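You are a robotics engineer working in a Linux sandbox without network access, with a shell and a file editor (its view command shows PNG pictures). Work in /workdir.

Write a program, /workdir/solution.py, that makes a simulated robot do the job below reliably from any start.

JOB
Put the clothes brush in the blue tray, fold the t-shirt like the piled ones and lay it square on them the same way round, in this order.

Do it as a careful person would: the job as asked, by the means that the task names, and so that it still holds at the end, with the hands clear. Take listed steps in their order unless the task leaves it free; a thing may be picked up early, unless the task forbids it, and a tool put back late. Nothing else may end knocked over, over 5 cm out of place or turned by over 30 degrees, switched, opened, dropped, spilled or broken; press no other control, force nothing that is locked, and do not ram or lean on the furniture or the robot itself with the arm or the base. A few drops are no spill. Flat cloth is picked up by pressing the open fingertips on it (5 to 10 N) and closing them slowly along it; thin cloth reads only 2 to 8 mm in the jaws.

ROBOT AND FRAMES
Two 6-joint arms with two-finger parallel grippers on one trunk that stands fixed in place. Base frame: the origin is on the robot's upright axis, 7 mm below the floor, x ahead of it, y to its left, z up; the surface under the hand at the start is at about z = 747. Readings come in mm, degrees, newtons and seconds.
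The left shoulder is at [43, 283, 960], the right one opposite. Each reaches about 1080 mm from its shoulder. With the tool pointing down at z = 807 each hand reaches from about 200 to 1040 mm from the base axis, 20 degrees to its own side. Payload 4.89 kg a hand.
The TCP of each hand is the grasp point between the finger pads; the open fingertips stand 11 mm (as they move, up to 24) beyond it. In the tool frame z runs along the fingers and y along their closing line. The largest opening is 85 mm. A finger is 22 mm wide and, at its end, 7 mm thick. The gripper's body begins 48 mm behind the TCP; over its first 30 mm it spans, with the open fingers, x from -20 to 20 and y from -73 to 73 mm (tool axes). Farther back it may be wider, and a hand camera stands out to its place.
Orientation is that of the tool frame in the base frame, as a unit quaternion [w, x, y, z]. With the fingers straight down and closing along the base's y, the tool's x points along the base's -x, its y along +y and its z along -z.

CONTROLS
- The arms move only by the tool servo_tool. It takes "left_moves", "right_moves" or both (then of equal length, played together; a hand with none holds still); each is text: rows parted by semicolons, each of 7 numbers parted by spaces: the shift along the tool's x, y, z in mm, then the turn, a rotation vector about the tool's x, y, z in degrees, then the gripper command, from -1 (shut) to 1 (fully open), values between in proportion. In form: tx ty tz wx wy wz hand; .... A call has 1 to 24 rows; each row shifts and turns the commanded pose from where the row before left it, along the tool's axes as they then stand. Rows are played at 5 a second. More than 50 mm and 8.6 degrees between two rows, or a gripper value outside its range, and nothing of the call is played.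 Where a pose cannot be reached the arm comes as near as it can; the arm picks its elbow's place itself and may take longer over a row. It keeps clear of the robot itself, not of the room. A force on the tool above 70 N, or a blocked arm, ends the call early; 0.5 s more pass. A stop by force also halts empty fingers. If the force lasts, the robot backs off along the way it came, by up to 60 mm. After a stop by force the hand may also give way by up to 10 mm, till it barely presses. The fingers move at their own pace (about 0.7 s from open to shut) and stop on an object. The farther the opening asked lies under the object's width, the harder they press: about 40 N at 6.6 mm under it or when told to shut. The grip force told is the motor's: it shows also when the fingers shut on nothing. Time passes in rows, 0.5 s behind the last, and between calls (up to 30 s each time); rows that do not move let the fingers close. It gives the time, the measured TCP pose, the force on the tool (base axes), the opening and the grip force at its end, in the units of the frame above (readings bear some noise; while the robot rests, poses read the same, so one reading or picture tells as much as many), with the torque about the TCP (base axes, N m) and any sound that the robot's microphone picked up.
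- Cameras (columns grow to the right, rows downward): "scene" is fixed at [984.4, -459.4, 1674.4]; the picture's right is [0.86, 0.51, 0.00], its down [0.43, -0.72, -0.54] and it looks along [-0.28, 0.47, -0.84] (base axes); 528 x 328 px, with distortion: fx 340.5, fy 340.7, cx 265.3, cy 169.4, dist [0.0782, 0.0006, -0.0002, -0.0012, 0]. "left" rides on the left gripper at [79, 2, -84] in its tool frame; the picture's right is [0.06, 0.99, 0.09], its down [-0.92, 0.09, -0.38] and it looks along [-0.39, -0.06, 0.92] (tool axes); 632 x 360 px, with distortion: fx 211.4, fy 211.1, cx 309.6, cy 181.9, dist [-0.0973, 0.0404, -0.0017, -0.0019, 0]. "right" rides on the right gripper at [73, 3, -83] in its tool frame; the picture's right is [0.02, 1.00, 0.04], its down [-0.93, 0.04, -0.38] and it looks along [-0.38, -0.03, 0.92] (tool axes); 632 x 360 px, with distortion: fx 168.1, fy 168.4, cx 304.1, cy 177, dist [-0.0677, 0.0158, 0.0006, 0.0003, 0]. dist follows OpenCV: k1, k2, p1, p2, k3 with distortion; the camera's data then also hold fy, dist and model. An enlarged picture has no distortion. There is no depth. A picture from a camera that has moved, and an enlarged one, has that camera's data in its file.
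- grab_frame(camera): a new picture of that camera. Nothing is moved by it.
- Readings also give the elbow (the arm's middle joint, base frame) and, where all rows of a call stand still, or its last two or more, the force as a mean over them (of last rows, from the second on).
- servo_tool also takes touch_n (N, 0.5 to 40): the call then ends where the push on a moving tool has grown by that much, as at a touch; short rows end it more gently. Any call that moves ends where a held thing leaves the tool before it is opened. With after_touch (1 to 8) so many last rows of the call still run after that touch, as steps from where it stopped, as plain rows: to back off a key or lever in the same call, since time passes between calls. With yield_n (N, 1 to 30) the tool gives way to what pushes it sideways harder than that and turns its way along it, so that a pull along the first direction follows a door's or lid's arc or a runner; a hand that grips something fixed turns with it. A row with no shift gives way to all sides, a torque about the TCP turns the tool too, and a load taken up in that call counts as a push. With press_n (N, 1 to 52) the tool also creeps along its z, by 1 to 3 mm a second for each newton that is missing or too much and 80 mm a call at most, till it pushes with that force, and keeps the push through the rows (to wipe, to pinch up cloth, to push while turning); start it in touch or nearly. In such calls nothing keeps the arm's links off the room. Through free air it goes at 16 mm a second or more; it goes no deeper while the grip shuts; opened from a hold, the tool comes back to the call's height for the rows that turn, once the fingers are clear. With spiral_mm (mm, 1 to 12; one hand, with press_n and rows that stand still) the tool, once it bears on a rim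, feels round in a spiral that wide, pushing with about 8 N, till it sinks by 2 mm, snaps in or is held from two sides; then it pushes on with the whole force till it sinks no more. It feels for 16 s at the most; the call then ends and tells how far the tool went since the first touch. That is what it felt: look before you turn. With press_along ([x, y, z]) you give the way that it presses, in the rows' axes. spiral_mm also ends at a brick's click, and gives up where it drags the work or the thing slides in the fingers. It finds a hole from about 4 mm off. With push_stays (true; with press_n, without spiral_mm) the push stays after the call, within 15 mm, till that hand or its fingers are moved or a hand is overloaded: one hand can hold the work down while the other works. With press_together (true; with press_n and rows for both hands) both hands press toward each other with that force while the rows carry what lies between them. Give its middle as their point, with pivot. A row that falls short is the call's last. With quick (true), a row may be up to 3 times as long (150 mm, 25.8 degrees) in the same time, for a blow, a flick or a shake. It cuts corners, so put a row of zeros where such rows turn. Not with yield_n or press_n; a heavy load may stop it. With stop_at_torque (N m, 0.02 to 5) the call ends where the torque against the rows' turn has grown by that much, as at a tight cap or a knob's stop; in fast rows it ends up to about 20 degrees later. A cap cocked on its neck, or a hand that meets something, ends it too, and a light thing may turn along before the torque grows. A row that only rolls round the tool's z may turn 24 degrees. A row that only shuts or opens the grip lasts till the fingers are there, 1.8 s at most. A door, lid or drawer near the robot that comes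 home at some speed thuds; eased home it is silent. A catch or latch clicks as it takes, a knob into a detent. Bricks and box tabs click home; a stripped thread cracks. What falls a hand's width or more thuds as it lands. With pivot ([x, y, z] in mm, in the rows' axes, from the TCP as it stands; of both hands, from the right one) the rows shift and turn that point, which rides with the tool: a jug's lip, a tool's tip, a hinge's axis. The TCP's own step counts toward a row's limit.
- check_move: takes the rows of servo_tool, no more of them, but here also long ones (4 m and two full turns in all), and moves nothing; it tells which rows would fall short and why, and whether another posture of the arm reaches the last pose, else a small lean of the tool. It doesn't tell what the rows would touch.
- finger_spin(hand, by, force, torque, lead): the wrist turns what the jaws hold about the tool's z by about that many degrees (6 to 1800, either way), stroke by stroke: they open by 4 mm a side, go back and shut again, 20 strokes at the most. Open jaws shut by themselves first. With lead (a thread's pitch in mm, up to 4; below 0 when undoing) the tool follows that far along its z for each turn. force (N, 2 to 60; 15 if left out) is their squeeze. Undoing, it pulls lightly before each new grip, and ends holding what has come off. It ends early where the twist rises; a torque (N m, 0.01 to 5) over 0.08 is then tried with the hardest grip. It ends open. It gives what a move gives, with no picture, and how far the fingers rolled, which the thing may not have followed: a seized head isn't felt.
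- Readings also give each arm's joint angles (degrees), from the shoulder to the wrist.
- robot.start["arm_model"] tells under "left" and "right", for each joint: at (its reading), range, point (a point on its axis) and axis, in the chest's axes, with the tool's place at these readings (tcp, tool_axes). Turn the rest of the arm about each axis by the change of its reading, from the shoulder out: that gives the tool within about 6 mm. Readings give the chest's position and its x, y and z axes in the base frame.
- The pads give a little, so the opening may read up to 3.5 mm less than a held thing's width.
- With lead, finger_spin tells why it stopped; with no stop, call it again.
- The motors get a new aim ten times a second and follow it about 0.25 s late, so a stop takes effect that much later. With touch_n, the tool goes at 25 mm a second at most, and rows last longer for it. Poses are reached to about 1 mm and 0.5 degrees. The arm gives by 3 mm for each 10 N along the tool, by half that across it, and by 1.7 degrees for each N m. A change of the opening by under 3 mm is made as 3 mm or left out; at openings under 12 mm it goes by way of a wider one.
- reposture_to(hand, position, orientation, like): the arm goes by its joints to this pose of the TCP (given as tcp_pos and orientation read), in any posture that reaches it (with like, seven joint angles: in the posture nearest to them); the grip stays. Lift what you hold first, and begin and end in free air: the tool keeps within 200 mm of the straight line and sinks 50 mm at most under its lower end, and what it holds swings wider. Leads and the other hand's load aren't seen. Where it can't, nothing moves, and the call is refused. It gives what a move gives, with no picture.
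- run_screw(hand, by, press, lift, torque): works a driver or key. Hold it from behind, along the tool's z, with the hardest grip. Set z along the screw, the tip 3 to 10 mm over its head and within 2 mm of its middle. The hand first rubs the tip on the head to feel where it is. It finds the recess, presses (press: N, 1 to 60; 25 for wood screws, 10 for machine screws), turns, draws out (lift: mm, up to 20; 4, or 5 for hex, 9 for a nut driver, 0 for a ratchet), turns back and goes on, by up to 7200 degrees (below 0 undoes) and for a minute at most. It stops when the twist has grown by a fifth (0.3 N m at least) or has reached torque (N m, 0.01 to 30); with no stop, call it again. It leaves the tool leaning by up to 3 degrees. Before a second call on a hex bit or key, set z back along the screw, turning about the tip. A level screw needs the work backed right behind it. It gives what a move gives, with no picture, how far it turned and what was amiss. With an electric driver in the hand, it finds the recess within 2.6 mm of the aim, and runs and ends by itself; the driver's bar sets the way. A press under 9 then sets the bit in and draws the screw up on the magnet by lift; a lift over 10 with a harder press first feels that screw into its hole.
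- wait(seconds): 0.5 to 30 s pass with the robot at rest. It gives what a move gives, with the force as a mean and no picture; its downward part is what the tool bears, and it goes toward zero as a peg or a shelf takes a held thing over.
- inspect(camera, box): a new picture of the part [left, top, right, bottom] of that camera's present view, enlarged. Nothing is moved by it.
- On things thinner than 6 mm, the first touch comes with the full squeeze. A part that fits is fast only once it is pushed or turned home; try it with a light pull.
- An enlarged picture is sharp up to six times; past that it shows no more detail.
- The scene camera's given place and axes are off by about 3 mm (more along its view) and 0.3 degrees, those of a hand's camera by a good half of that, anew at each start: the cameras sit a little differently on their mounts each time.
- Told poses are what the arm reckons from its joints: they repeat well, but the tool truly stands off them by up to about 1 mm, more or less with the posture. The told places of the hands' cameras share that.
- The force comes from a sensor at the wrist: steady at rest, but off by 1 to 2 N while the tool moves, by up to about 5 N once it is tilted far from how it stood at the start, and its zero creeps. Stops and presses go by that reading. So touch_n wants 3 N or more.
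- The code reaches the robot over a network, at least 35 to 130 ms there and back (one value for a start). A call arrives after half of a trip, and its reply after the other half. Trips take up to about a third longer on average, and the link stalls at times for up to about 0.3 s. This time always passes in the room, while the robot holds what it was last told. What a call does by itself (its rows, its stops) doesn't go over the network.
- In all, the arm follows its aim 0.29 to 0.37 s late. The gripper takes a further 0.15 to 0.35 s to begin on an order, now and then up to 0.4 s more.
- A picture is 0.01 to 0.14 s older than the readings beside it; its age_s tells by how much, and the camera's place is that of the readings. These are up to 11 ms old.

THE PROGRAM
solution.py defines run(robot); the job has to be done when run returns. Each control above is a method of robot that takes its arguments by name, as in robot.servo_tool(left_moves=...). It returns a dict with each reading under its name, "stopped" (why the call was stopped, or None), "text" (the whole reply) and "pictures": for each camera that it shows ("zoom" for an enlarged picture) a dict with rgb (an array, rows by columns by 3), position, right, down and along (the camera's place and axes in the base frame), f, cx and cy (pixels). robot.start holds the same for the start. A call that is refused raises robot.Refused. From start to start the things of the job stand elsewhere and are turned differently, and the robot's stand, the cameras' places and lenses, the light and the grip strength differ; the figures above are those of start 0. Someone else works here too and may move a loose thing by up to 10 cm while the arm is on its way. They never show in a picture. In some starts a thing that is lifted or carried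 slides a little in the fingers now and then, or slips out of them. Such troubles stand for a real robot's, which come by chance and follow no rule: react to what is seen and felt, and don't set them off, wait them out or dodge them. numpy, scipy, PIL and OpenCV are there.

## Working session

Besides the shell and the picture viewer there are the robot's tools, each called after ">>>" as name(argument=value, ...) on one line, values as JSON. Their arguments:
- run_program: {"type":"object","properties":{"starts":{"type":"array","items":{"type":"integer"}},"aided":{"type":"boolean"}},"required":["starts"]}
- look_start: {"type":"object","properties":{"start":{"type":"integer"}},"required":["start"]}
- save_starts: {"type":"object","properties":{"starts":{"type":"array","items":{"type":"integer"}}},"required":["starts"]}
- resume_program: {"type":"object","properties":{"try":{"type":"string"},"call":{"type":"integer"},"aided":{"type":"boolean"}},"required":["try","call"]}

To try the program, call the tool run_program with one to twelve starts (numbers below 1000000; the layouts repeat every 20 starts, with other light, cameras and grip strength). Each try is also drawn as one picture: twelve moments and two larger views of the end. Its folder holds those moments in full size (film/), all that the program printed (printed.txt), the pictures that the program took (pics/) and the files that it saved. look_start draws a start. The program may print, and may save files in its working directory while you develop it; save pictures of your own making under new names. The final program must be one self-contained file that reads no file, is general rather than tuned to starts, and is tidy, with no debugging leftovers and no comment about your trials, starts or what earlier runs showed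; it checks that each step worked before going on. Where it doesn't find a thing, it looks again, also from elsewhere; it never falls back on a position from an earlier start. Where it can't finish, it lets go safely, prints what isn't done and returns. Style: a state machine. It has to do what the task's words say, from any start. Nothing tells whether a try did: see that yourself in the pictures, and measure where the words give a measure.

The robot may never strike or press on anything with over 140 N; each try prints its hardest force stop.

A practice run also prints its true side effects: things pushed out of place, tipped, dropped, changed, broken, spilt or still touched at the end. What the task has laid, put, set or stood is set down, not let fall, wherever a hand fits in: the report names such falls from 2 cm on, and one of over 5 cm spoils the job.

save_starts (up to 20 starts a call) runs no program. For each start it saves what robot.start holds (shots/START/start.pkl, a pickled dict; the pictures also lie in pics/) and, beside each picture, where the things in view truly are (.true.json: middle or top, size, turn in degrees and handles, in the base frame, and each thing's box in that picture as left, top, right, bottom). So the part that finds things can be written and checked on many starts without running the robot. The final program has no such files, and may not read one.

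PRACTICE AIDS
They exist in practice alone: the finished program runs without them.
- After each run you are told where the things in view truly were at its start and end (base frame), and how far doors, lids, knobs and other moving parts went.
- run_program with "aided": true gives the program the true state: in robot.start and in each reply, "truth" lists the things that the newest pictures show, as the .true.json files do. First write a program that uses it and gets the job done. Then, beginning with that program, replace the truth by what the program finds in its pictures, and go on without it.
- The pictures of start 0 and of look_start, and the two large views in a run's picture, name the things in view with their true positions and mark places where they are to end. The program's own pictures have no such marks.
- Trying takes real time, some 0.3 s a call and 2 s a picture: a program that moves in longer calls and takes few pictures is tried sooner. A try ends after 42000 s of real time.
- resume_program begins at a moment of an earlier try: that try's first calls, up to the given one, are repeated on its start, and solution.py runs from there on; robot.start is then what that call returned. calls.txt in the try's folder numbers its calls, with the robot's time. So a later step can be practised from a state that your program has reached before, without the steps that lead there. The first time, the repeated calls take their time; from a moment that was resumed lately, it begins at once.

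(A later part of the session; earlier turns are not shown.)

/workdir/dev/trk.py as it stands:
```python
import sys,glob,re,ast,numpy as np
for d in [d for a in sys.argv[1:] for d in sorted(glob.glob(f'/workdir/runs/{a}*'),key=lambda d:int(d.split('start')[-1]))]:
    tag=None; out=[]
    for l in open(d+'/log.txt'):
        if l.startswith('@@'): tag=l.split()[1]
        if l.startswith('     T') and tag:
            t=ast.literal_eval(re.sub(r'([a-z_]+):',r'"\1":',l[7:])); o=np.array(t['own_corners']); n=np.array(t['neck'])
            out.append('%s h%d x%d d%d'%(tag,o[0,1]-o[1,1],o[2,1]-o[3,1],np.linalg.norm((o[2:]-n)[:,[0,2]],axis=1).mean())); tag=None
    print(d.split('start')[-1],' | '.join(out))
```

>>> run_program(starts=[421,422,423,425,428,429,430,431,433,435,437,438], aided=true)

```text
start 421: the program ran to its end; ended at 182 s after 115 calls; force stops 0; side effects: none; picture: runs/021_start421/film.png
truly, at the start (base frame, mm): clothes brush middle [291.0, -325.0, 751.0], turned -26.0 degrees; blue tray top [641.0, 346.0, 738.0], turned -107.0 degrees; yellow t-shirt middle [484.0, -92.0, 737.0], its own corners (two of the hem, then the upper outer ends) [[231.0, 101.0, 736.0], [224.0, -263.0, 736.0], [610.0, -361.0, 736.0], [530.0, -5.0, 747.0]], the middle of its top edge [710.0, -89.0, 736.0], 98% lying open; blue tray middle [641.0, 346.0, 746.0], turned -107.0 degrees; folded yellow t-shirt middle [395.0, 313.0, 786.0], turned -114.0 degrees; folded yellow t-shirt middle [394.0, 306.0, 765.0], turned -113.0 degrees; folded yellow t-shirt middle [402.0, 311.0, 744.0], turned -115.0 degrees
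truly, at the end (base frame, mm): clothes brush middle [643.0, 344.0, 756.0], turned -107.0 degrees; blue tray top [641.0, 346.0, 738.0], turned -107.0 degrees; yellow t-shirt middle [371.0, 325.0, 810.0], its own corners (two of the hem, then the upper outer ends) [[470.0, 329.0, 806.0], [437.0, 245.0, 804.0], [424.0, 331.0, 801.0], [410.0, 291.0, 805.0]], the middle of its top edge [492.0, 278.0, 798.0], 28% lying open; red tape gun middle [406.0, 690.0, 763.0], turned -24.0 degrees
truly, parts that move: brown carton back top flap turns from 90 (shut) to 0 (open) degrees: 0 at the start, 0 to 0 on the way, 0 at the end
stroke [373.0, 277.0] 110
real 1657

start 422: the program ran to its end; ended at 37 s after 32 calls; force stops 0; side effects: none; picture: runs/021_start422/film.png
truly, at the start (base frame, mm): clothes brush middle [415.0, -359.0, 760.0], turned -31.0 degrees; blue tray top [744.0, 349.0, 747.0], turned -97.0 degrees; yellow t-shirt middle [580.0, -91.0, 745.0], its own corners (two of the hem, then the upper outer ends) [[322.0, 91.0, 744.0], [319.0, -273.0, 745.0], [724.0, -288.0, 761.0], [710.0, 179.0, 745.0]], the middle of its top edge [801.0, -98.0, 744.0], 100% lying open; folded yellow t-shirt middle [473.0, 331.0, 794.0], turned -80.0 degrees; folded yellow t-shirt middle [479.0, 330.0, 773.0], turned -79.0 degrees; folded yellow t-shirt middle [484.0, 337.0, 753.0], turned -82.0 degrees; blue tray middle [744.0, 349.0, 754.0], turned -97.0 degrees; red tape gun middle [478.0, 583.0, 771.0], turned -16.0 degrees
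truly, at the end (base frame, mm): clothes brush middle [415.0, -359.0, 760.0], turned -31.0 degrees; blue tray top [744.0, 349.0, 747.0], turned -97.0 degrees; yellow t-shirt middle [580.0, -91.0, 745.0], its own corners (two of the hem, then the upper outer ends) [[322.0, 91.0, 744.0], [319.0, -273.0, 745.0], [724.0, -288.0, 761.0], [710.0, 179.0, 745.0]], the middle of its top edge [801.0, -98.0, 744.0], 100% lying open; red tape gun middle [478.0, 583.0, 771.0], turned -16.0 degrees
Stopped: I can't make out the brush. Not done: put the brush in the tray, fold the t-shirt, lay it square on the pile.
real 29

start 423: the program ran to its end; ended at 174 s after 114 calls; force stops 0; side effects: none; picture: runs/021_start423/film.png
truly, at the start (base frame, mm): clothes brush middle [592.0, -330.0, 759.0], turned 4.0 degrees; blue tray top [745.0, 353.0, 745.0], turned -80.0 degrees; yellow t-shirt middle [635.0, -106.0, 744.0], its own corners (two of the hem, then the upper outer ends) [[357.0, 38.0, 743.0], [401.0, -322.0, 744.0], [739.0, -219.0, 772.0], [732.0, 174.0, 743.0]], the middle of its top edge [858.0, -86.0, 743.0], 98% lying open; folded yellow t-shirt middle [501.0, 292.0, 793.0], turned -71.0 degrees; folded yellow t-shirt middle [507.0, 293.0, 772.0], turned -70.0 degrees; folded yellow t-shirt middle [511.0, 300.0, 751.0], turned -72.0 degrees; blue tray middle [745.0, 353.0, 753.0], turned -80.0 degrees
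truly, at the end (base frame, mm): clothes brush middle [742.0, 347.0, 764.0], turned -80.0 degrees; blue tray top [745.0, 353.0, 745.0], turned -80.0 degrees; yellow t-shirt middle [483.0, 291.0, 817.0], its own corners (two of the hem, then the upper outer ends) [[555.0, 360.0, 808.0], [570.0, 308.0, 810.0], [526.0, 327.0, 808.0], [552.0, 272.0, 829.0]], the middle of its top edge [588.0, 327.0, 805.0], 26% lying open; red tape gun middle [495.0, 601.0, 770.0], turned 27.0 degrees
truly, parts that move: brown carton back bottom flap turns from 90 (shut) to 0 (open) degrees: 0 at the start, 0 to 0 on the way, 0 at the end
stroke [372.0, -278.0] 103
real 1589

start 425: the program ran to its end; ended at 45 s after 48 calls; force stops 0; side effects: none; picture: runs/021_start425/film.png
truly, at the start (base frame, mm): clothes brush middle [475.0, -207.0, 767.0], turned 19.0 degrees; blue tray top [632.0, 500.0, 754.0], turned -77.0 degrees; yellow t-shirt middle [518.0, 45.0, 752.0], its own corners (two of the hem, then the upper outer ends) [[245.0, 201.0, 751.0], [281.0, -162.0, 752.0], [679.0, -208.0, 751.0], [625.0, 324.0, 757.0]], the middle of its top edge [692.0, 52.0, 771.0], 99% lying open; folded yellow t-shirt middle [345.0, 429.0, 801.0], turned -89.0 degrees; folded yellow t-shirt middle [348.0, 420.0, 780.0], turned -88.0 degrees; folded yellow t-shirt middle [353.0, 425.0, 760.0], turned -90.0 degrees; blue tray middle [632.0, 500.0, 761.0], turned -77.0 degrees
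truly, at the end (base frame, mm): clothes brush middle [475.0, -207.0, 767.0], turned 19.0 degrees; blue tray top [632.0, 500.0, 754.0], turned -77.0 degrees; yellow t-shirt middle [518.0, 45.0, 752.0], its own corners (two of the hem, then the upper outer ends) [[245.0, 201.0, 751.0], [281.0, -162.0, 752.0], [679.0, -208.0, 751.0], [625.0, 324.0, 757.0]], the middle of its top edge [692.0, 52.0, 771.0], 99% lying open
Stopped: I can't make out the brush. Not done: put the brush in the tray, fold the t-shirt, lay it square on the pile.
real 38

start 428: the program ran to its end; ended at 181 s after 115 calls; force stops 0; side effects: none; picture: runs/021_start428/film.png
truly, at the start (base frame, mm): clothes brush middle [407.0, -338.0, 754.0], turned 4.0 degrees; blue tray top [725.0, 383.0, 741.0], turned -100.0 degrees; yellow t-shirt middle [569.0, -64.0, 740.0], its own corners (two of the hem, then the upper outer ends) [[307.0, 100.0, 738.0], [322.0, -261.0, 739.0], [598.0, -174.0, 746.0], [691.0, 207.0, 739.0]], the middle of its top edge [795.0, -65.0, 738.0], 97% lying open; folded yellow t-shirt middle [488.0, 343.0, 789.0], turned -76.0 degrees; folded yellow t-shirt middle [494.0, 343.0, 768.0], turned -75.0 degrees; folded yellow t-shirt middle [499.0, 351.0, 747.0], turned -78.0 degrees; blue tray middle [725.0, 383.0, 749.0], turned -100.0 degrees
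truly, at the end (base frame, mm): clothes brush middle [724.0, 384.0, 759.0], turned 81.0 degrees; blue tray top [725.0, 383.0, 741.0], turned -100.0 degrees; yellow t-shirt middle [473.0, 343.0, 816.0], its own corners (two of the hem, then the upper outer ends) [[546.0, 402.0, 801.0], [557.0, 341.0, 812.0], [502.0, 386.0, 808.0], [533.0, 324.0, 835.0]], the middle of its top edge [585.0, 369.0, 801.0], 26% lying open; red tape gun middle [463.0, 709.0, 766.0], turned -33.0 degrees
truly, parts that move: brown carton right top flap turns from 90 (shut) to 0 (open) degrees: -0 at the start, -0 to -0 on the way, -0 at the end; brown carton back top flap turns from 90 (shut) to 0 (open) degrees: 0 at the start, 0 to 0 on the way, 0 at the end; brown carton back wall turns from 90 (shut) to 0 (open) degrees: 178 at the start, 178 to 178 on the way, 178 at the end; brown carton back bottom flap turns from 90 (shut) to 0 (open) degrees: 0 at the start, 0 to 0 on the way, 0 at the end
stroke [373.0, -277.0] 114
real 1717

start 429: the program ran to its end; ended at 184 s after 116 calls; force stops 0; side effects: none; picture: runs/021_start429/film.png
truly, at the start (base frame, mm): clothes brush middle [344.0, -238.0, 759.0], turned 12.0 degrees; blue tray top [687.0, 417.0, 745.0], turned -107.0 degrees; yellow t-shirt middle [495.0, -16.0, 744.0], its own corners (two of the hem, then the upper outer ends) [[237.0, 171.0, 743.0], [237.0, -191.0, 743.0], [624.0, -283.0, 743.0], [567.0, 85.0, 756.0]], the middle of its top edge [718.0, -8.0, 743.0], 98% lying open; blue tray middle [687.0, 417.0, 753.0], turned -107.0 degrees; folded yellow t-shirt middle [410.0, 437.0, 793.0], turned -69.0 degrees; folded yellow t-shirt middle [416.0, 432.0, 772.0], turned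 -68.0 degrees; folded yellow t-shirt middle [419.0, 441.0, 751.0], turned -71.0 degrees
truly, at the end (base frame, mm): clothes brush middle [685.0, 417.0, 764.0], turned -107.0 degrees; blue tray top [687.0, 417.0, 745.0], turned -107.0 degrees; yellow t-shirt middle [392.0, 431.0, 816.0], its own corners (two of the hem, then the upper outer ends) [[476.0, 508.0, 814.0], [501.0, 434.0, 807.0], [419.0, 476.0, 809.0], [454.0, 409.0, 819.0]], the middle of its top edge [505.0, 475.0, 805.0], 27% lying open; red tape gun middle [404.0, 694.0, 770.0], turned -22.0 degrees
truly, parts that move: brown carton back wall turns from 90 (shut) to 0 (open) degrees: 178 at the start, 178 to 178 on the way, 178 at the end; brown carton back top flap turns from 90 (shut) to 0 (open) degrees: 0 at the start, 0 to 0 on the way, 0 at the end; brown carton back bottom flap turns from 90 (shut) to 0 (open) degrees: 0 at the start, 0 to 0 on the way, 0 at the end
stroke [372.0, 278.0] 108
real 1690

start 430: the program ran to its end; ended at 245 s after 164 calls; force stops 0; side effects: none; picture: runs/021_start430/film.png
truly, at the start (base frame, mm): clothes brush middle [428.0, -295.0, 756.0], turned -27.0 degrees; blue tray top [668.0, 399.0, 743.0], turned -90.0 degrees; yellow t-shirt middle [508.0, -15.0, 742.0], its own corners (two of the hem, then the upper outer ends) [[241.0, 154.0, 740.0], [258.0, -210.0, 741.0], [641.0, -236.0, 756.0], [625.0, 262.0, 741.0]], the middle of its top edge [729.0, -10.0, 740.0], 100% lying open; blue tray middle [668.0, 399.0, 751.0], turned -90.0 degrees; folded yellow t-shirt middle [360.0, 420.0, 791.0], turned -94.0 degrees; folded yellow t-shirt middle [362.0, 409.0, 770.0], turned -93.0 degrees; folded yellow t-shirt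 middle [368.0, 412.0, 749.0], turned -96.0 degrees
truly, at the end (base frame, mm): clothes brush middle [667.0, 399.0, 761.0], turned 89.0 degrees; blue tray top [668.0, 399.0, 743.0], turned -90.0 degrees; yellow t-shirt middle [331.0, 419.0, 814.0], its own corners (two of the hem, then the upper outer ends) [[437.0, 447.0, 805.0], [422.0, 366.0, 807.0], [382.0, 437.0, 816.0], [397.0, 413.0, 821.0]], the middle of its top edge [452.0, 420.0, 803.0], 28% lying open; red tape gun middle [459.0, 720.0, 768.0], turned -42.0 degrees
truly, parts that move: brown carton right top flap turns from 90 (shut) to 0 (open) degrees: -0 at the start, -0 to -0 on the way, -0 at the end; brown carton right wall turns from 90 (shut) to 0 (open) degrees: 2 at the start, 2 to 2 on the way, 2 at the end; brown carton right bottom flap turns from 90 (shut) to 0 (open) degrees: -0 at the start, -0 to -0 on the way, -0 at the end; brown carton back top flap turns from 90 (shut) to 0 (open) degrees: 0 at the start, 0 to 0 on the way, 0 at the end; brown carton back wall turns from 90 (shut) to 0 (open) degrees: 178 at the start, 178 to 178 on the way, 178 at the end; brown carton back bottom flap turns from 90 (shut) to 0 (open) degrees: 0 at the start, 0 to 0 on the way, 0 at the end
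stroke [372.0, -278.0] 72
stroke [369.0, -277.0] 53
stroke [371.0, -277.0] 72
fold_side: the t-shirt is no longer where I aimed
fold_side: the t-shirt is no longer where I aimed
fold_side: the t-shirt is no longer where I aimed
real 1799

start 431: the program ran to its end; ended at 296 s after 185 calls; force stops 0; side effects: none; picture: runs/021_start431/film.png
truly, at the start (base frame, mm): clothes brush middle [367.0, -206.0, 754.0], turned -9.0 degrees; blue tray top [692.0, 428.0, 741.0], turned -95.0 degrees; yellow t-shirt middle [529.0, 21.0, 739.0], its own corners (two of the hem, then the upper outer ends) [[269.0, 203.0, 738.0], [408.0, -15.0, 751.0], [650.0, -257.0, 739.0], [656.0, 291.0, 739.0]], the middle of its top edge [750.0, 16.0, 738.0], 100% lying open; blue tray middle [692.0, 428.0, 749.0], turned -95.0 degrees; folded yellow t-shirt middle [421.0, 418.0, 789.0], turned -115.0 degrees; folded yellow t-shirt middle [420.0, 412.0, 768.0], turned -114.0 degrees; folded yellow t-shirt middle [428.0, 417.0, 747.0], turned -117.0 degrees
truly, at the end (base frame, mm): clothes brush middle [689.0, 431.0, 759.0], turned 85.0 degrees; blue tray top [692.0, 428.0, 741.0], turned -95.0 degrees; yellow t-shirt middle [402.0, 426.0, 812.0], its own corners (two of the hem, then the upper outer ends) [[507.0, 436.0, 804.0], [426.0, 270.0, 782.0], [431.0, 437.0, 804.0], [436.0, 396.0, 809.0]], the middle of its top edge [523.0, 376.0, 800.0], 30% lying open; red tape gun middle [448.0, 707.0, 766.0], turned 11.0 degrees
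truly, parts that move: brown carton right top flap turns from 90 (shut) to 0 (open) degrees: -0 at the start, -0 to -0 on the way, -0 at the end; brown carton back top flap turns from 90 (shut) to 0 (open) degrees: 0 at the start, 0 to 0 on the way, 0 at the end
carry_brush: the tray is no longer where I aimed
carry_brush: the tray is no longer where I aimed
stroke [5.0, -177.0] 104
real 1809

start 433: the program ran to its end; ended at 185 s after 115 calls; force stops 0; side effects: none; picture: runs/021_start433/film.png
truly, at the start (base frame, mm): clothes brush middle [335.0, -276.0, 766.0], turned 7.0 degrees; blue tray top [706.0, 414.0, 753.0], turned -88.0 degrees; yellow t-shirt middle [505.0, -19.0, 752.0], its own corners (two of the hem, then the upper outer ends) [[264.0, 180.0, 751.0], [236.0, -183.0, 751.0], [537.0, -154.0, 772.0], [658.0, 238.0, 751.0]], the middle of its top edge [728.0, -45.0, 751.0], 99% lying open; folded yellow t-shirt middle [449.0, 433.0, 801.0], turned -112.0 degrees; blue tray middle [706.0, 414.0, 761.0], turned -88.0 degrees; folded yellow t-shirt middle [448.0, 420.0, 780.0], turned -110.0 degrees; folded yellow t-shirt middle [455.0, 426.0, 759.0], turned -113.0 degrees
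truly, at the end (base frame, mm): clothes brush middle [705.0, 421.0, 771.0], turned 91.0 degrees; blue tray top [706.0, 414.0, 753.0], turned -88.0 degrees; yellow t-shirt middle [427.0, 443.0, 826.0], its own corners (two of the hem, then the upper outer ends) [[542.0, 472.0, 814.0], [500.0, 364.0, 820.0], [456.0, 447.0, 816.0], [455.0, 385.0, 824.0]], the middle of its top edge [545.0, 391.0, 813.0], 27% lying open
truly, parts that move: brown carton right wall turns from 90 (shut) to 0 (open) degrees: 2 at the start, 2 to 2 on the way, 2 at the end; brown carton back top flap turns from 90 (shut) to 0 (open) degrees: 0 at the start, 0 to 0 on the way, 0 at the end; brown carton back wall turns from 90 (shut) to 0 (open) degrees: 178 at the start, 178 to 178 on the way, 178 at the end; brown carton right bottom flap turns from 90 (shut) to 0 (open) degrees: -0 at the start, -0 to -0 on the way, -0 at the end; brown carton back bottom flap turns from 90 (shut) to 0 (open) degrees: 0 at the start, 0 to 0 on the way, 0 at the end
stroke [373.0, -277.0] 97
real 1883

start 435: the program ran to its end; ended at 220 s after 140 calls; force stops 0; side effects: none; picture: runs/021_start435/film.png
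truly, at the start (base frame, mm): clothes brush middle [492.0, -333.0, 758.0], turned -19.0 degrees; blue tray top [841.0, 328.0, 744.0], turned -96.0 degrees; yellow t-shirt middle [632.0, -71.0, 743.0], its own corners (two of the hem, then the upper outer ends) [[539.0, 49.0, 757.0], [350.0, -219.0, 743.0], [725.0, -356.0, 743.0], [786.0, 189.0, 742.0]], the middle of its top edge [852.0, -94.0, 742.0], 100% lying open; folded yellow t-shirt middle [566.0, 385.0, 792.0], turned -95.0 degrees; folded yellow t-shirt middle [572.0, 380.0, 771.0], turned -94.0 degrees; folded yellow t-shirt middle [575.0, 384.0, 750.0], turned -96.0 degrees; blue tray middle [841.0, 328.0, 752.0], turned -96.0 degrees
truly, at the end (base frame, mm): clothes brush middle [842.0, 324.0, 763.0], turned 84.0 degrees; blue tray top [841.0, 328.0, 744.0], turned -96.0 degrees; yellow t-shirt middle [553.0, 388.0, 817.0], its own corners (two of the hem, then the upper outer ends) [[650.0, 417.0, 810.0], [637.0, 345.0, 807.0], [600.0, 369.0, 812.0], [619.0, 379.0, 811.0]], the middle of its top edge [674.0, 372.0, 804.0], 26% lying open
truly, parts that move: brown carton right top flap turns from 90 (shut) to 0 (open) degrees: -0 at the start, -0 to -0 on the way, -0 at the end; brown carton right wall turns from 90 (shut) to 0 (open) degrees: 2 at the start, 2 to 2 on the way, 2 at the end; brown carton right bottom flap turns from 90 (shut) to 0 (open) degrees: -0 at the start, -0 to -0 on the way, -0 at the end; brown carton back top flap turns from 90 (shut) to 0 (open) degrees: 0 at the start, 0 to 0 on the way, 0 at the end; brown carton back wall turns from 90 (shut) to 0 (open) degrees: 178 at the start, 178 to 178 on the way, 178 at the end; brown carton back bottom flap turns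 from 90 (shut) to 0 (open) degrees: 0 at the start, 0 to 0 on the way, 0 at the end
carry_brush: stopped in row 6 (left hand): the held thing left the tool; the commanded pose is now the measured one
stroke [3.0, 173.0] 91
real 1612

start 437: the program ran to its end; ended at 196 s after 126 calls; force stops 0; side effects: none; picture: runs/021_start437/film.png
truly, at the start (base frame, mm): clothes brush middle [445.0, -416.0, 752.0], turned -11.0 degrees; blue tray top [765.0, 241.0, 739.0], turned -80.0 degrees; yellow t-shirt middle [581.0, -156.0, 737.0], its own corners (two of the hem, then the upper outer ends) [[331.0, 40.0, 736.0], [312.0, -325.0, 738.0], [693.0, -437.0, 737.0], [721.0, 112.0, 737.0]], the middle of its top edge [804.0, -168.0, 736.0], 100% lying open; folded yellow t-shirt middle [473.0, 259.0, 787.0], turned -84.0 degrees; folded yellow t-shirt middle [479.0, 258.0, 766.0], turned -83.0 degrees; folded yellow t-shirt middle [485.0, 265.0, 745.0], turned -86.0 degrees; blue tray middle [765.0, 241.0, 747.0], turned -80.0 degrees
truly, at the end (base frame, mm): clothes brush middle [766.0, 244.0, 757.0], turned -80.0 degrees; blue tray top [765.0, 241.0, 739.0], turned -80.0 degrees; yellow t-shirt middle [458.0, 256.0, 812.0], its own corners (two of the hem, then the upper outer ends) [[537.0, 340.0, 805.0], [555.0, 225.0, 802.0], [535.0, 276.0, 803.0], [512.0, 231.0, 818.0]], the middle of its top edge [585.0, 273.0, 799.0], 29% lying open
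truly, parts that move: brown carton back top flap turns from 90 (shut) to 0 (open) degrees: 0 at the start, 0 to 0 on the way, 0 at the end
real 1857

start 438: the program ran to its end; ended at 173 s after 105 calls; force stops 0; side effects: none; picture: runs/021_start438/film.png
truly, at the start (base frame, mm): clothes brush middle [429.0, -445.0, 762.0], turned 6.0 degrees; blue tray top [773.0, 177.0, 749.0], turned -93.0 degrees; yellow t-shirt middle [559.0, -218.0, 747.0], its own corners (two of the hem, then the upper outer ends) [[322.0, -7.0, 746.0], [280.0, -369.0, 748.0], [653.0, -506.0, 747.0], [716.0, 40.0, 747.0]], the middle of its top edge [781.0, -244.0, 746.0], 100% lying open; folded yellow t-shirt middle [543.0, 246.0, 797.0], turned -87.0 degrees; folded yellow t-shirt middle [550.0, 245.0, 776.0], turned -86.0 degrees; folded yellow t-shirt middle [555.0, 251.0, 755.0], turned -89.0 degrees; blue tray middle [773.0, 177.0, 757.0], turned -93.0 degrees
truly, at the end (base frame, mm): clothes brush middle [769.0, 173.0, 767.0], turned -93.0 degrees; blue tray top [773.0, 177.0, 749.0], turned -93.0 degrees; yellow t-shirt middle [522.0, 247.0, 820.0], its own corners (two of the hem, then the upper outer ends) [[609.0, 284.0, 812.0], [618.0, 204.0, 814.0], [571.0, 275.0, 817.0], [598.0, 236.0, 818.0]], the middle of its top edge [647.0, 251.0, 809.0], 29% lying open
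truly, parts that move: brown carton right top flap turns from 90 (shut) to 0 (open) degrees: -0 at the start, -0 to -0 on the way, -0 at the end; brown carton right wall turns from 90 (shut) to 0 (open) degrees: 2 at the start, 2 to 2 on the way, 2 at the end; brown carton back top flap turns from 90 (shut) to 0 (open) degrees: 0 at the start, 0 to 0 on the way, 0 at the end; brown carton back wall turns from 90 (shut) to 0 (open) degrees: 178 at the start, 178 to 178 on the way, 178 at the end; brown carton back bottom flap turns from 90 (shut) to 0 (open) degrees: 0 at the start, 0 to 0 on the way, 0 at the end
real 1730
```

```bash
cd /workdir; ls; ls runs | tail -20; wc -l src/*.py; python3 dev/seq.py top 021 > /tmp/seq.txt; grep -A1 ' a ' /tmp/seq.txt | grep -v '^--' | sed 's/|.*//' | paste - - ; python3 dev/trk.py 021
```

```text
__pycache__
build.sh
dev
pics
runs
shots
solution.py
src
start0
017_start411
017_start412
017_start413
017_start415
017_start416
018_start408
019_start408
020_start408
021_start421
021_start422
021_start423
021_start425
021_start428
021_start429
021_start430
021_start431
021_start433
021_start435
021_start437
021_start438
  155 src/a_head.py
  224 src/b_arms.py
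  344 src/d_see.py
  126 src/e_plan.py
   58 src/f_eyes.py
  333 src/g_job.py
 1240 total
   421 27 a -134..115 b -115..125 	      cor (-123 -95 16) (96 -106 9) (84 119 2) (-120 101 14) neck (103 7 2) top 54
   421 28 a -134..116 b -114..120 	      cor (-123 -95 15) (96 -102 13) (94 102 6) (-120 101 13) neck (103 7 2) top 54
   423 27 a -133..110 b -108..122 	      cor (-121 89 25) (-119 -87 12) (94 -108 7) (91 110 7) neck (94 7 2) top 44
   423 28 a -134..110 b -104..115 	      cor (-121 89 25) (-119 -87 12) (96 -100 11) (90 104 7) neck (94 5 2) top 44
   428 27 a -127..114 b -105..119 	      cor (-116 101 19) (-108 -85 14) (101 -96 7) (93 112 14) neck (100 3 2) top 46
   428 28 a -127..114 b -104..115 	      cor (-115 101 19) (-108 -85 14) (108 -88 11) (100 101 21) neck (100 2 2) top 46
   429 27 a -135..110 b -108..114 	      cor (-121 88 22) (-124 -99 20) (95 -101 10) (90 105 17) neck (100 1 2) top 50
   429 28 a -137..110 b -106..110 	      cor (-124 88 20) (-125 -100 18) (96 -100 12) (88 102 19) neck (101 1 2) top 48
   430 43 a -142..103 b -109..118 	      cor (-138 -99 8) (86 -105 8) (76 108 0) (-131 82 12) neck (91 7 2) top 36
   430 44 a -141..103 b -107..113 	      cor (-138 -99 8) (85 -101 8) (60 119 1) (-131 82 12) neck (91 6 2) top 36
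   431 41 a -128..120 b -134..120 	      cor (-119 -100 17) (102 -100 7) (96 118 12) (-120 100 26) neck (109 7 1) top 53
   431 42 a -128..120 b -133..115 	      cor (-119 -100 17) (108 -93 16) (103 107 23) (-120 100 25) neck (109 7 1) top 53
   431 43 a -128..120 b -133..115 	      cor (-119 -100 17) (108 -94 15) (103 107 21) (-120 100 25) neck (109 7 1) top 53
   431 44 a -128..120 b -133..114 	      cor (-119 -100 17) (108 -94 15) (103 107 19) (-120 100 25) neck (109 7 1) top 53
   433 27 a -128..116 b -110..113 	      cor (-115 -96 33) (90 -105 10) (100 103 8) (-113 98 22) neck (104 -2 2) top 56
   433 28 a -128..117 b -107..113 	      cor (-116 -97 32) (90 -104 10) (99 102 10) (-113 98 21) neck (105 -3 2) top 56
   435 35 a -125..119 b -113..119 	      cor (-105 -94 15) (98 -108 8) (84 113 -1) (-107 92 34) neck (109 -4 2) top 44
   435 36 a -125..120 b -109..114 	      cor (-107 92 34) (-105 -94 14) (92 -110 4) (79 112 -3) neck (109 -4 2) top 44
   437 30 a -133..121 b -126..117 	      cor (-107 97 20) (-112 -102 18) (98 -115 5) (94 113 8) neck (113 2 2) top 55
   437 31 a -134..122 b -120..114 	      cor (-109 96 20) (-113 -103 17) (93 -116 -2) (101 103 17) neck (113 2 2) top 55
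   438 25 a -133..113 b -119..127 	      cor (-118 100 2) (-122 -97 4) (85 -110 3) (89 111 -6) neck (104 1 2) top 43
   438 26 a -133..113 b -117..118 	      cor (-118 100 2) (-122 -97 3) (93 -103 9) (90 111 -3) neck (104 0 2) top 43
421 strip h50 x85 d96 | over h81 x47 d70 | top h84 x40 d75 | top h84 x40 d75 | after h84 x40 d75
422 after h364 x-467 d84
423 strip h57 x101 d90 | over h52 x58 d68 | top h54 x55 d52 | top h52 x55 d52 | after h52 x55 d52
425 after h363 x-532 d46
428 strip h71 x87 d99 | over h54 x63 d83 | top h62 x62 d71 | top h61 x62 d72 | after h61 x62 d72
429 strip h69 x111 d92 | over h74 x60 d75 | top h76 x67 d68 | top h74 x67 d69 | after h74 x67 d69
430 strip h57 x72 d91 | over h69 x23 d61 | top h83 x24 d64 | top h81 x24 d64 | after h81 x24 d64
431 strip h76 x63 d100 | over h123 x39 d80 | top h169 x40 d89 | top h166 x41 d89 | top h166 x41 d89 | top h166 x41 d89 | after h166 x41 d89
433 strip h78 x63 d103 | over h105 x63 d87 | top h112 x62 d89 | top h108 x62 d89 | after h108 x62 d89
435 strip h58 x87 d96 | over h66 x-5 d57 | top h73 x-10 d65 | top h72 x-10 d64 | after h72 x-10 d64
437 strip h64 x100 d92 | over h117 x48 d70 | top h121 x46 d63 | top h115 x45 d62 | after h115 x45 d62
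438 strip h55 x114 d87 | over h78 x47 d60 | top h83 x38 d63 | top h80 x39 d63 | after h80 x39 d63
```

```bash
cd /workdir; cat src/a_head.py src/b_arms.py
```

```text
"""Put the clothes brush in the tray, fold the t-shirt and lay it on the pile.

The shirt lies print up and has to end print up, so every fold goes under: both
hands pinch the fold line, lift it until the loose part hangs, and lay the doubled
cloth down again. The two sides are folded on the table, the cross fold on the pile,
where the sides are then patted square.
Lengths are in mm, angles in degrees, places in the base frame.
"""
import itertools
import re
from collections import Counter, namedtuple

import cv2
import numpy as np
from scipy import ndimage, optimize
from scipy.spatial.transform import Rotation

HANDS = ("left", "right")
SIDE = {"left": 1, "right": -1}
OTHER = {"left": "right", "right": "left"}
UP = np.array([0.0, 0.0, 1.0])
WIDE_OPEN = 85.0
ROOM = 55.0  # that a pose should leave the arms
TRAVEL_HEIGHT = 120.0  # of the TCPs above the table

# The flat shirt in its own axes: from the middle of the hem to the collar, and to the left.
HALF_OUTLINE = [(0, 181), (285, 183), (275, 218), (374, 281), (443, 172), (482, 73), (495, 60), (482, 34)]
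OUTLINE = np.array(HALF_OUTLINE + [(a, -b) for a, b in HALF_OUTLINE[::-1]], float)
SHIRT_LENGTH = 495.0
CHEST = 375.0  # the point of the flat shirt that becomes the middle of the folded one
# The chest print as blocks round that point: from, to (along), from, to (across), darkness.
PRINT = [(8, 15, -9, 9, 0.4), (-14, 7, -15, 15, 1.0), (-21, -16, -27, 27, 0.7),
         (-43, -21, 17, 21, 0.3), (-43, -21, -21, -17, 0.3), (-65, -43, -17, 17, 1.0),
         (-93, -76, 15, 50, 0.5), (-93, -76, -50, 4, 0.55), (-107, -100, -33, 33, 0.35)]
FOLDED = np.array([244.0, 215.0])
PILED_MIDDLE = (-2.0, -6.0)  # of a piled shirt, from its chest point
NEAT = 25.0  # how far the folded shirt's edges may lie from the pile's
BRUSH = np.array([140.0, 44.0, 35.0])
TRAY = np.array([210.0, 120.0, 24.0])

BRUSH_GRIP = 33.0  # the TCP above the brush's foot
CARRY_LOW, CARRY_HIGH = 44.0, 105.0  # the carried brush's foot above the table: clear of the tray, of the pile
CLOTH = 4.0  # thickness of the flat shirt
STROKE = 6.5  # the fingertips above the table where they stroke a turned-over part back
PINCH_GAP, STRIP_GAP = 30.0, 70.0  # the openings that a pinch starts from: on one layer, on the folded strip
HEM_PINCH, SHOULDER_PINCH = (25.0, 98.0), (445.0, 102.0)  # where a side fold is pinched
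SIDE_LIFT = 192.0  # at this height a sleeve hangs free
CROSS_PINCH = (245.0, 50.0)  # where the cross fold is pinched
# The cross fold's way up (toward the collar, height). Drawn along, the hem half keeps the side folds shut.
PEEL = [(90.0, 130.0), (185.0, 232.0)]
HANG = 222.0  # the doubled strip below the fingertips
LANDING, LAID_AT, LAID_HEIGHT = 86.0, -90.0, 30.0  # the cross fold's way down, from the middle of the pile's top
# The fingertips that pat the sides in, from the middle of the pile's top: along; across from and to; height.
PAT_AT, PAT_FROM, PAT_TO, PAT_HEIGHT = 50.0, 162.0, 101.0, 4.0
PAT_GAP = 50.0


class Failure(Exception):
    """The job can't go on."""


class Setback(Exception):
    """A step went wrong; it is worth letting go and looking afresh."""


class TooTight(Setback):
    """The arms can't follow a plan; the next one has to leave them more room."""


# ---------------------------------------------------------------- geometry

Pose = namedtuple("Pose", "pos rot gap")


def unit(v):
    return np.asarray(v, float) / max(np.linalg.norm(v), 1e-9)


def wrap(angle, period=360.0):
    return (angle + period / 2) % period - period / 2


def heading(v):
    return float(np.degrees(np.arctan2(v[1], v[0])))


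def direction(yaw):
    return np.array([np.cos(np.radians(yaw)), np.sin(np.radians(yaw)), 0.0])


def turn(axis, angle):
    return Rotation.from_rotvec(unit(axis) * angle, degrees=True).as_matrix()


def leaned(rot, toward, angle):
    """The tool swung so that its fingers point more along the level direction `toward`."""
    return turn(np.cross(toward, UP), angle) @ rot


def tool_down(yaw=0.0):
    """Fingers down and closing across the direction `yaw`, with the camera behind them."""
    return turn(UP, yaw) @ np.diag([-1.0, 1.0, -1.0])


def tip_length(gap):
    """How far the fingertips stand beyond the TCP at this opening."""
    return float(np.interp(gap, [0, 20, 35, 50, 70, 85], [24.0, 23.6, 22.4, 20.4, 16.0, 11.0]))


def tips_at(point, rot, gap):
    """The pose with the middle of the fingertips over this point and their lowest edge level with it."""
    edge = 11 * abs(rot[2, 0]) + gap / 2 * abs(rot[2, 1])
    return Pose(np.asarray(point, float) - tip_length(gap) * rot[:, 2] + edge * UP, rot, gap)


def tips_of(pose):
    return pose.pos + tip_length(pose.gap) * pose.rot[:, 2]


def shifted(pose, shift):
    return pose._replace(pos=pose.pos + shift)


def lifted(station, height):
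    return {hand: shifted(pose, height * UP) for hand, pose in station.items()}


def turn_between(a, b):
    return Rotation.from_matrix(a.rot.T @ b.rot).as_rotvec(degrees=True)


def between(a, b, part):
    rot = a.rot @ Rotation.from_rotvec(turn_between(a, b) * part, degrees=True).as_matrix()
    return Pose(a.pos + (b.pos - a.pos) * part, rot, b.gap)


class Frame:
    """Level axes at a place: `along` the direction `yaw`, and `across` it to the left."""

    def __init__(self, x, y, z, yaw=0.0):
        self.origin = np.array([x, y, z], float)
        self.yaw = wrap(float(yaw))
        self.along, self.across = direction(yaw), direction(yaw + 90)

    def at(self, a=0.0, b=0.0, height=0.0):
        a, b, height = (np.asarray(v, float)[..., None] for v in (a, b, height))
        return self.origin + a * self.along + b * self.across + height * UP

    def local(self, point):
        return (np.asarray(point) - self.origin) @ np.array([self.along, self.across]).T

    def moved(self, a=0.0, b=0.0, height=0.0, yaw=0.0):
        return Frame(*self.at(a, b, height), self.yaw + yaw)


# ---------------------------------------------------------------- the arms

def segment_distances(first, second):
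    """Clearances between two lists of capsules (end, end, radius), each with each."""
    p, q, r = (np.array(v)[:, None] for v in zip(*first))
    s, t, w = (np.array(v)[None] for v in zip(*second))
    u, v, d = q - p, t - s, p - s
    uu, vv, uv, ud, vd = ((x * y).sum(-1) for x, y in ((u, u), (v, v), (u, v), (u, d), (v, d)))
    i = np.clip((uv * vd - vv * ud) / np.maximum(uu * vv - uv * uv, 1e-6), 0, 1)
    j = np.clip((uv * i + vd) / vv, 0, 1)
    i = np.clip((uv * j - ud) / uu, 0, 1)
    return np.linalg.norm(d + i[..., None] * u - j[..., None] * v, axis=-1) - r - w


class Body:
    """A capsule model of both arms that tells how much room a pair of poses leaves."""

    UPPER, FORE, OFFSET, WRIST, TOOL = 425.0, 392.0, 134.0, 100.0, 242.0

    def __init__(self, start):
        chest = np.array(start["chest position"], float)
        self.base = {h: chest + start["arm_model"][h]["point"][0] for h in HANDS}
        self.mast = [(chest + [-40, 0, -200], chest + [-40, 0, 900], 60.0)]
        self.things = {}
        self.floor = 0.0  # the height that the TCPs travel above
        self.wanted = ROOM

    def avoid(self, name, frame, size):
        """Keep the wrists and their cameras off a box that stands on this frame."""
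        radius = size[2] / 2
        a, b = size[0] / 2 - radius, size[1] / 2 - radius
        self.things[name] = [(frame.at(-a, y, radius), frame.at(a, y, radius), radius)
                             for y in np.linspace(-b, b, 5)]

    def arm(self, hand, pose):
        """The arm's capsules, and its room against its reach, its joints' ends and itself."""
        base, side = self.base[hand], SIDE[hand]
        x, y, z = pose.rot.T
        wrist3 = pose.pos - self.TOOL * z
        out = np.hypot(*(wrist3 - base)[:2])
        yaw = heading(wrist3 - base) + side * np.degrees(np.arcsin(min(self.OFFSET / out, 1.0)))
        ahead, normal = direction(yaw), direction(yaw + 90)
        inward = -side * normal
        link = unit(np.cross(z, normal))
        wrist2 = wrist3 - self.WRIST * link
        far, high = (wrist2 - base) @ ahead, (wrist2 - base) @ UP
        span = np.hypot(far, high)
        bend = (span ** 2 + self.UPPER ** 2 - self.FORE ** 2) / (2 * self.UPPER * span)
        rise = np.arctan2(high, far) + np.arccos(np.clip(bend, -1, 1))
        elbow = base + self.UPPER * (np.cos(rise) * ahead + np.sin(rise) * UP)
        wrist1 = wrist2 - 127 * inward
        roll = np.degrees(np.arctan2(y @ link, -x @ link))
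        spread = (22 + 0.35 * pose.gap) * y
        capsules = [(base - 160 * UP, base + 20 * UP, 65), (base, base + 150 * inward, 62),
                    (base + 138 * inward, elbow + 138 * inward, 52), (elbow, elbow + 150 * inward, 60),
                    (elbow, wrist1, 42), (wrist1 - 15 * inward, wrist2, 42),
                    (wrist2 - 20 * link, wrist3, 42), (wrist3 - 20 * z, pose.pos - 85 * z, 44),
                    (pose.pos - 105 * z - 45 * x, pose.pos - 92 * z + 82 * x, 27),
                    (pose.pos - 48 * z - spread, pose.pos - 48 * z + spread, 22),
                    (pose.pos - 48 * z, pose.pos + 5 * z, 20)]
        own = segment_distances(capsules[:3] + self.mast, capsules[6:]).min()
        wrist = segment_distances(capsules[4:5], capsules[8:]).min()
        room = min(self.UPPER + self.FORE - span, span - 125, out - self.OFFSET - 20, own, wrist + 20,
                   3 * (170 - abs(roll)), 500 * (0.95 - abs(z @ normal)))
        for thing in self.things.values():
            room = min(room, segment_distances(thing, capsules[7:9]).min() + self.wanted - 15)
        return capsules, room

    def room(self, station):
        """The least room (mm) at a station, with a hand that it leaves out parked; below zero it can't be taken."""
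        (left, left_room), (right, right_room) = (self.arm(hand, station.get(hand) or parked(hand)) for hand in HANDS)
        return min(left_room, right_room, segment_distances(left, right).min())

    def room_along(self, stations):
        """The least room on straight ways through these stations (poses of both hands)."""
        room = np.inf
        for a, b in zip(stations, stations[1:]):
            count = 1 + int(max(np.linalg.norm(a[h].pos - b[h].pos) / 70
                                + np.linalg.norm(turn_between(a[h], b[h])) / 30 for h in b))
            for part in np.arange(1, count + 1) / count:
                room = min(room, self.room({h: between(a[h], b[h], part) for h in b}))
        return room

    def raised(self, station):
        return {hand: shifted(pose, max(self.floor - pose.pos[2], 0) * UP) for hand, pose in station.items()}

    def room_for(self, plan):
        """The least room at a plan's stations, and on the way down to the first and up from the last."""
        room = np.inf
        for station in (*plan, self.raised(plan[0]), self.raised(plan[-1])):
            room = min(room, self.room(station))
            if room < 0:
                break
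        return room

    def ranked(self, plans, room_of=None):
        """The plans (lists of stations) that leave full room in their order, then the others, the roomiest first."""
        tight = []
        for plan in plans:
            room = (room_of or self.room_for)(plan)
            if room >= self.wanted:
                yield plan
            else:
                tight.append((round(room / 2), plan))
        for _, plan in sorted(tight, key=lambda entry: -entry[0]):
            yield plan

    def choose(self, plans, room_of=None):
        return next(self.ranked(plans, room_of))


def parked(hand):
    """A pose high on the hand's own side that leaves the table to the other arm."""
    return Pose(np.array([400.0, 640.0 * SIDE[hand], 1200.0]), tool_down(), WIDE_OPEN)


class Arms:
    """Moves the hands through stations: poses by hand, reached together along straight lines."""

    def __init__(self, robot):
        self.robot = robot
        self.reading = dict(robot.start)
        self.body = Body(robot.start)
        self.aim = {hand: self.measured(hand) for hand in HANDS}

    def measured(self, hand):
        w, x, y, z = self.reading[f"{hand}_orientation"]
        return Pose(np.array(self.reading[f"{hand}_tcp_pos"], float),
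                    Rotation.from_quat([x, y, z, w]).as_matrix(), self.gap(hand))

    def gap(self, hand):
        return float(self.reading[f"{hand}_finger_gap"])

    def holds(self, hand):
        return self.aim[hand].gap == 0 and self.gap(hand) > 1.2

    def rows_text(self, rows):
        text = {}
        for hand in rows[0]:
            poses = [self.aim[hand]] + [row[hand] for row in rows]
            numbers = [(*(b.pos - a.pos) @ a.rot, *turn_between(a, b), np.clip(2 * b.gap / WIDE_OPEN - 1, -1, 1))
                       for a, b in zip(poses, poses[1:])]
            text[f"{hand}_moves"] = "; ".join(" ".join(f"{n:.3f}" for n in row) for row in numbers)
        return text

    def play(self, rows, **options):
        """Play rows (a station each). Gives why the robot stopped early, or None."""
        for first in range(0, len(rows), 24):
            part = rows[first:first + 24]
            reply = self.robot.servo_tool(**self.rows_text(part), **options)
            self.reading.update(reply)
            short = False
            for hand, wanted in part[-1].items():
                pose = self.measured(hand)._replace(gap=wanted.gap)
                off = max(np.linalg.norm(pose.pos - wanted.pos), 2 * np.linalg.norm(turn_between(pose, wanted)))
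                if reply["stopped"] or "press_n" in options or off > 6:
                    push = max(-np.dot(self.reading[f"{hand}_contact_force"], pose.rot[:, 2]), 0)
                    wanted = shifted(pose, 0.3 * push * pose.rot[:, 2])
                self.aim[hand] = wanted
                short |= off > 15 and "press_n" not in options
            if reply["stopped"]:
                return reply["stopped"]
            if short:
                raise TooTight("an arm fell short of its pose")
        return None

    def rest(self):
        self.reading.update(self.robot.wait(seconds=0.8))

    def rows(self, stations, step):
        now, rows = {hand: self.aim[hand] for station in stations for hand in station}, []
        for station in stations:
            goal = {**now, **station}
            count = 1 + int(max(max(np.linalg.norm(goal[h].pos - now[h].pos) / step,
                                    np.linalg.norm(turn_between(now[h], goal[h])) / 8) for h in now))
            rows += [{h: between(now[h], goal[h], (i + 1) / count) for h in now} for i in range(count)]
            now = goal
        return rows

    def move(self, *stations, step=48.0, **options):
        """Go through the stations at `step` mm a row."""
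        stopped = self.play(self.rows(stations, step), **options)
        if stopped:
            raise Setback(stopped)

    def touch(self, station, force=4.0, step=2.5):
        """Creep toward a station. Tells whether something was met on the way."""
        return self.play(self.rows([station], step), touch_n=force) is not None

    def grip(self, hands, *gaps, **options):
        self.move(*({hand: self.aim[hand]._replace(gap=gap) for hand in hands} for gap in gaps), **options)

    def shortfall(self, stations):
        """By how much the robot says it would fall short on a way through these stations."""
        text = self.robot.check_move(**self.rows_text(stations))["text"]
        if "fall short" not in text:
            return 0.0
        figures = re.findall(r"short by ([0-9.]+) mm and ([0-9.]+) deg", text)
        return max((max(float(shift), 2 * float(angle)) for shift, angle in figures), default=np.inf)

    def travel(self, goals):
        """Go to the goals, high enough on the way and with the arms making way for each other."""
        body = self.body
        begin, end = body.raised(self.aim), body.raised({**self.aim, **goals})
        aside = {h: Pose(np.array([480, 380 * SIDE[h], body.floor + 120]), tool_down(), end[h].gap) for h in HANDS}
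        routes = [[]] + [[{**begin, h: end[h]}] for h in HANDS]
        for h in HANDS:
            routes += [[{h: aside[h], OTHER[h]: between(begin[OTHER[h]], end[OTHER[h]], 0.5)}]]
        for h in HANDS:
            middle = between(begin[h], end[h], 0.5)
            routes += [[{**end, h: middle._replace(rot=turn(UP, 180) @ middle.rot)}]]
        routes += [[aside]]
        for h in HANDS:
            routes += [[{**begin, h: aside[h]}, {**end, h: aside[h]}]]
        for h, k in itertools.product(HANDS, HANDS):
            routes += [[{**begin, h: aside[h]}, aside, {**end, k: aside[k]}]]
        spare = body.wanted - min(ROOM, body.room(begin), body.room(end)) + 2
        ranked = body.ranked(([begin, *via, end] for via in routes), lambda route: body.room_along(route) + spare)
        for route in itertools.islice(ranked, 6):
            if not self.shortfall([*route, {**end, **goals}]):
                return self.move(*route, goals)
        raise TooTight("the arms have no free way there")
```

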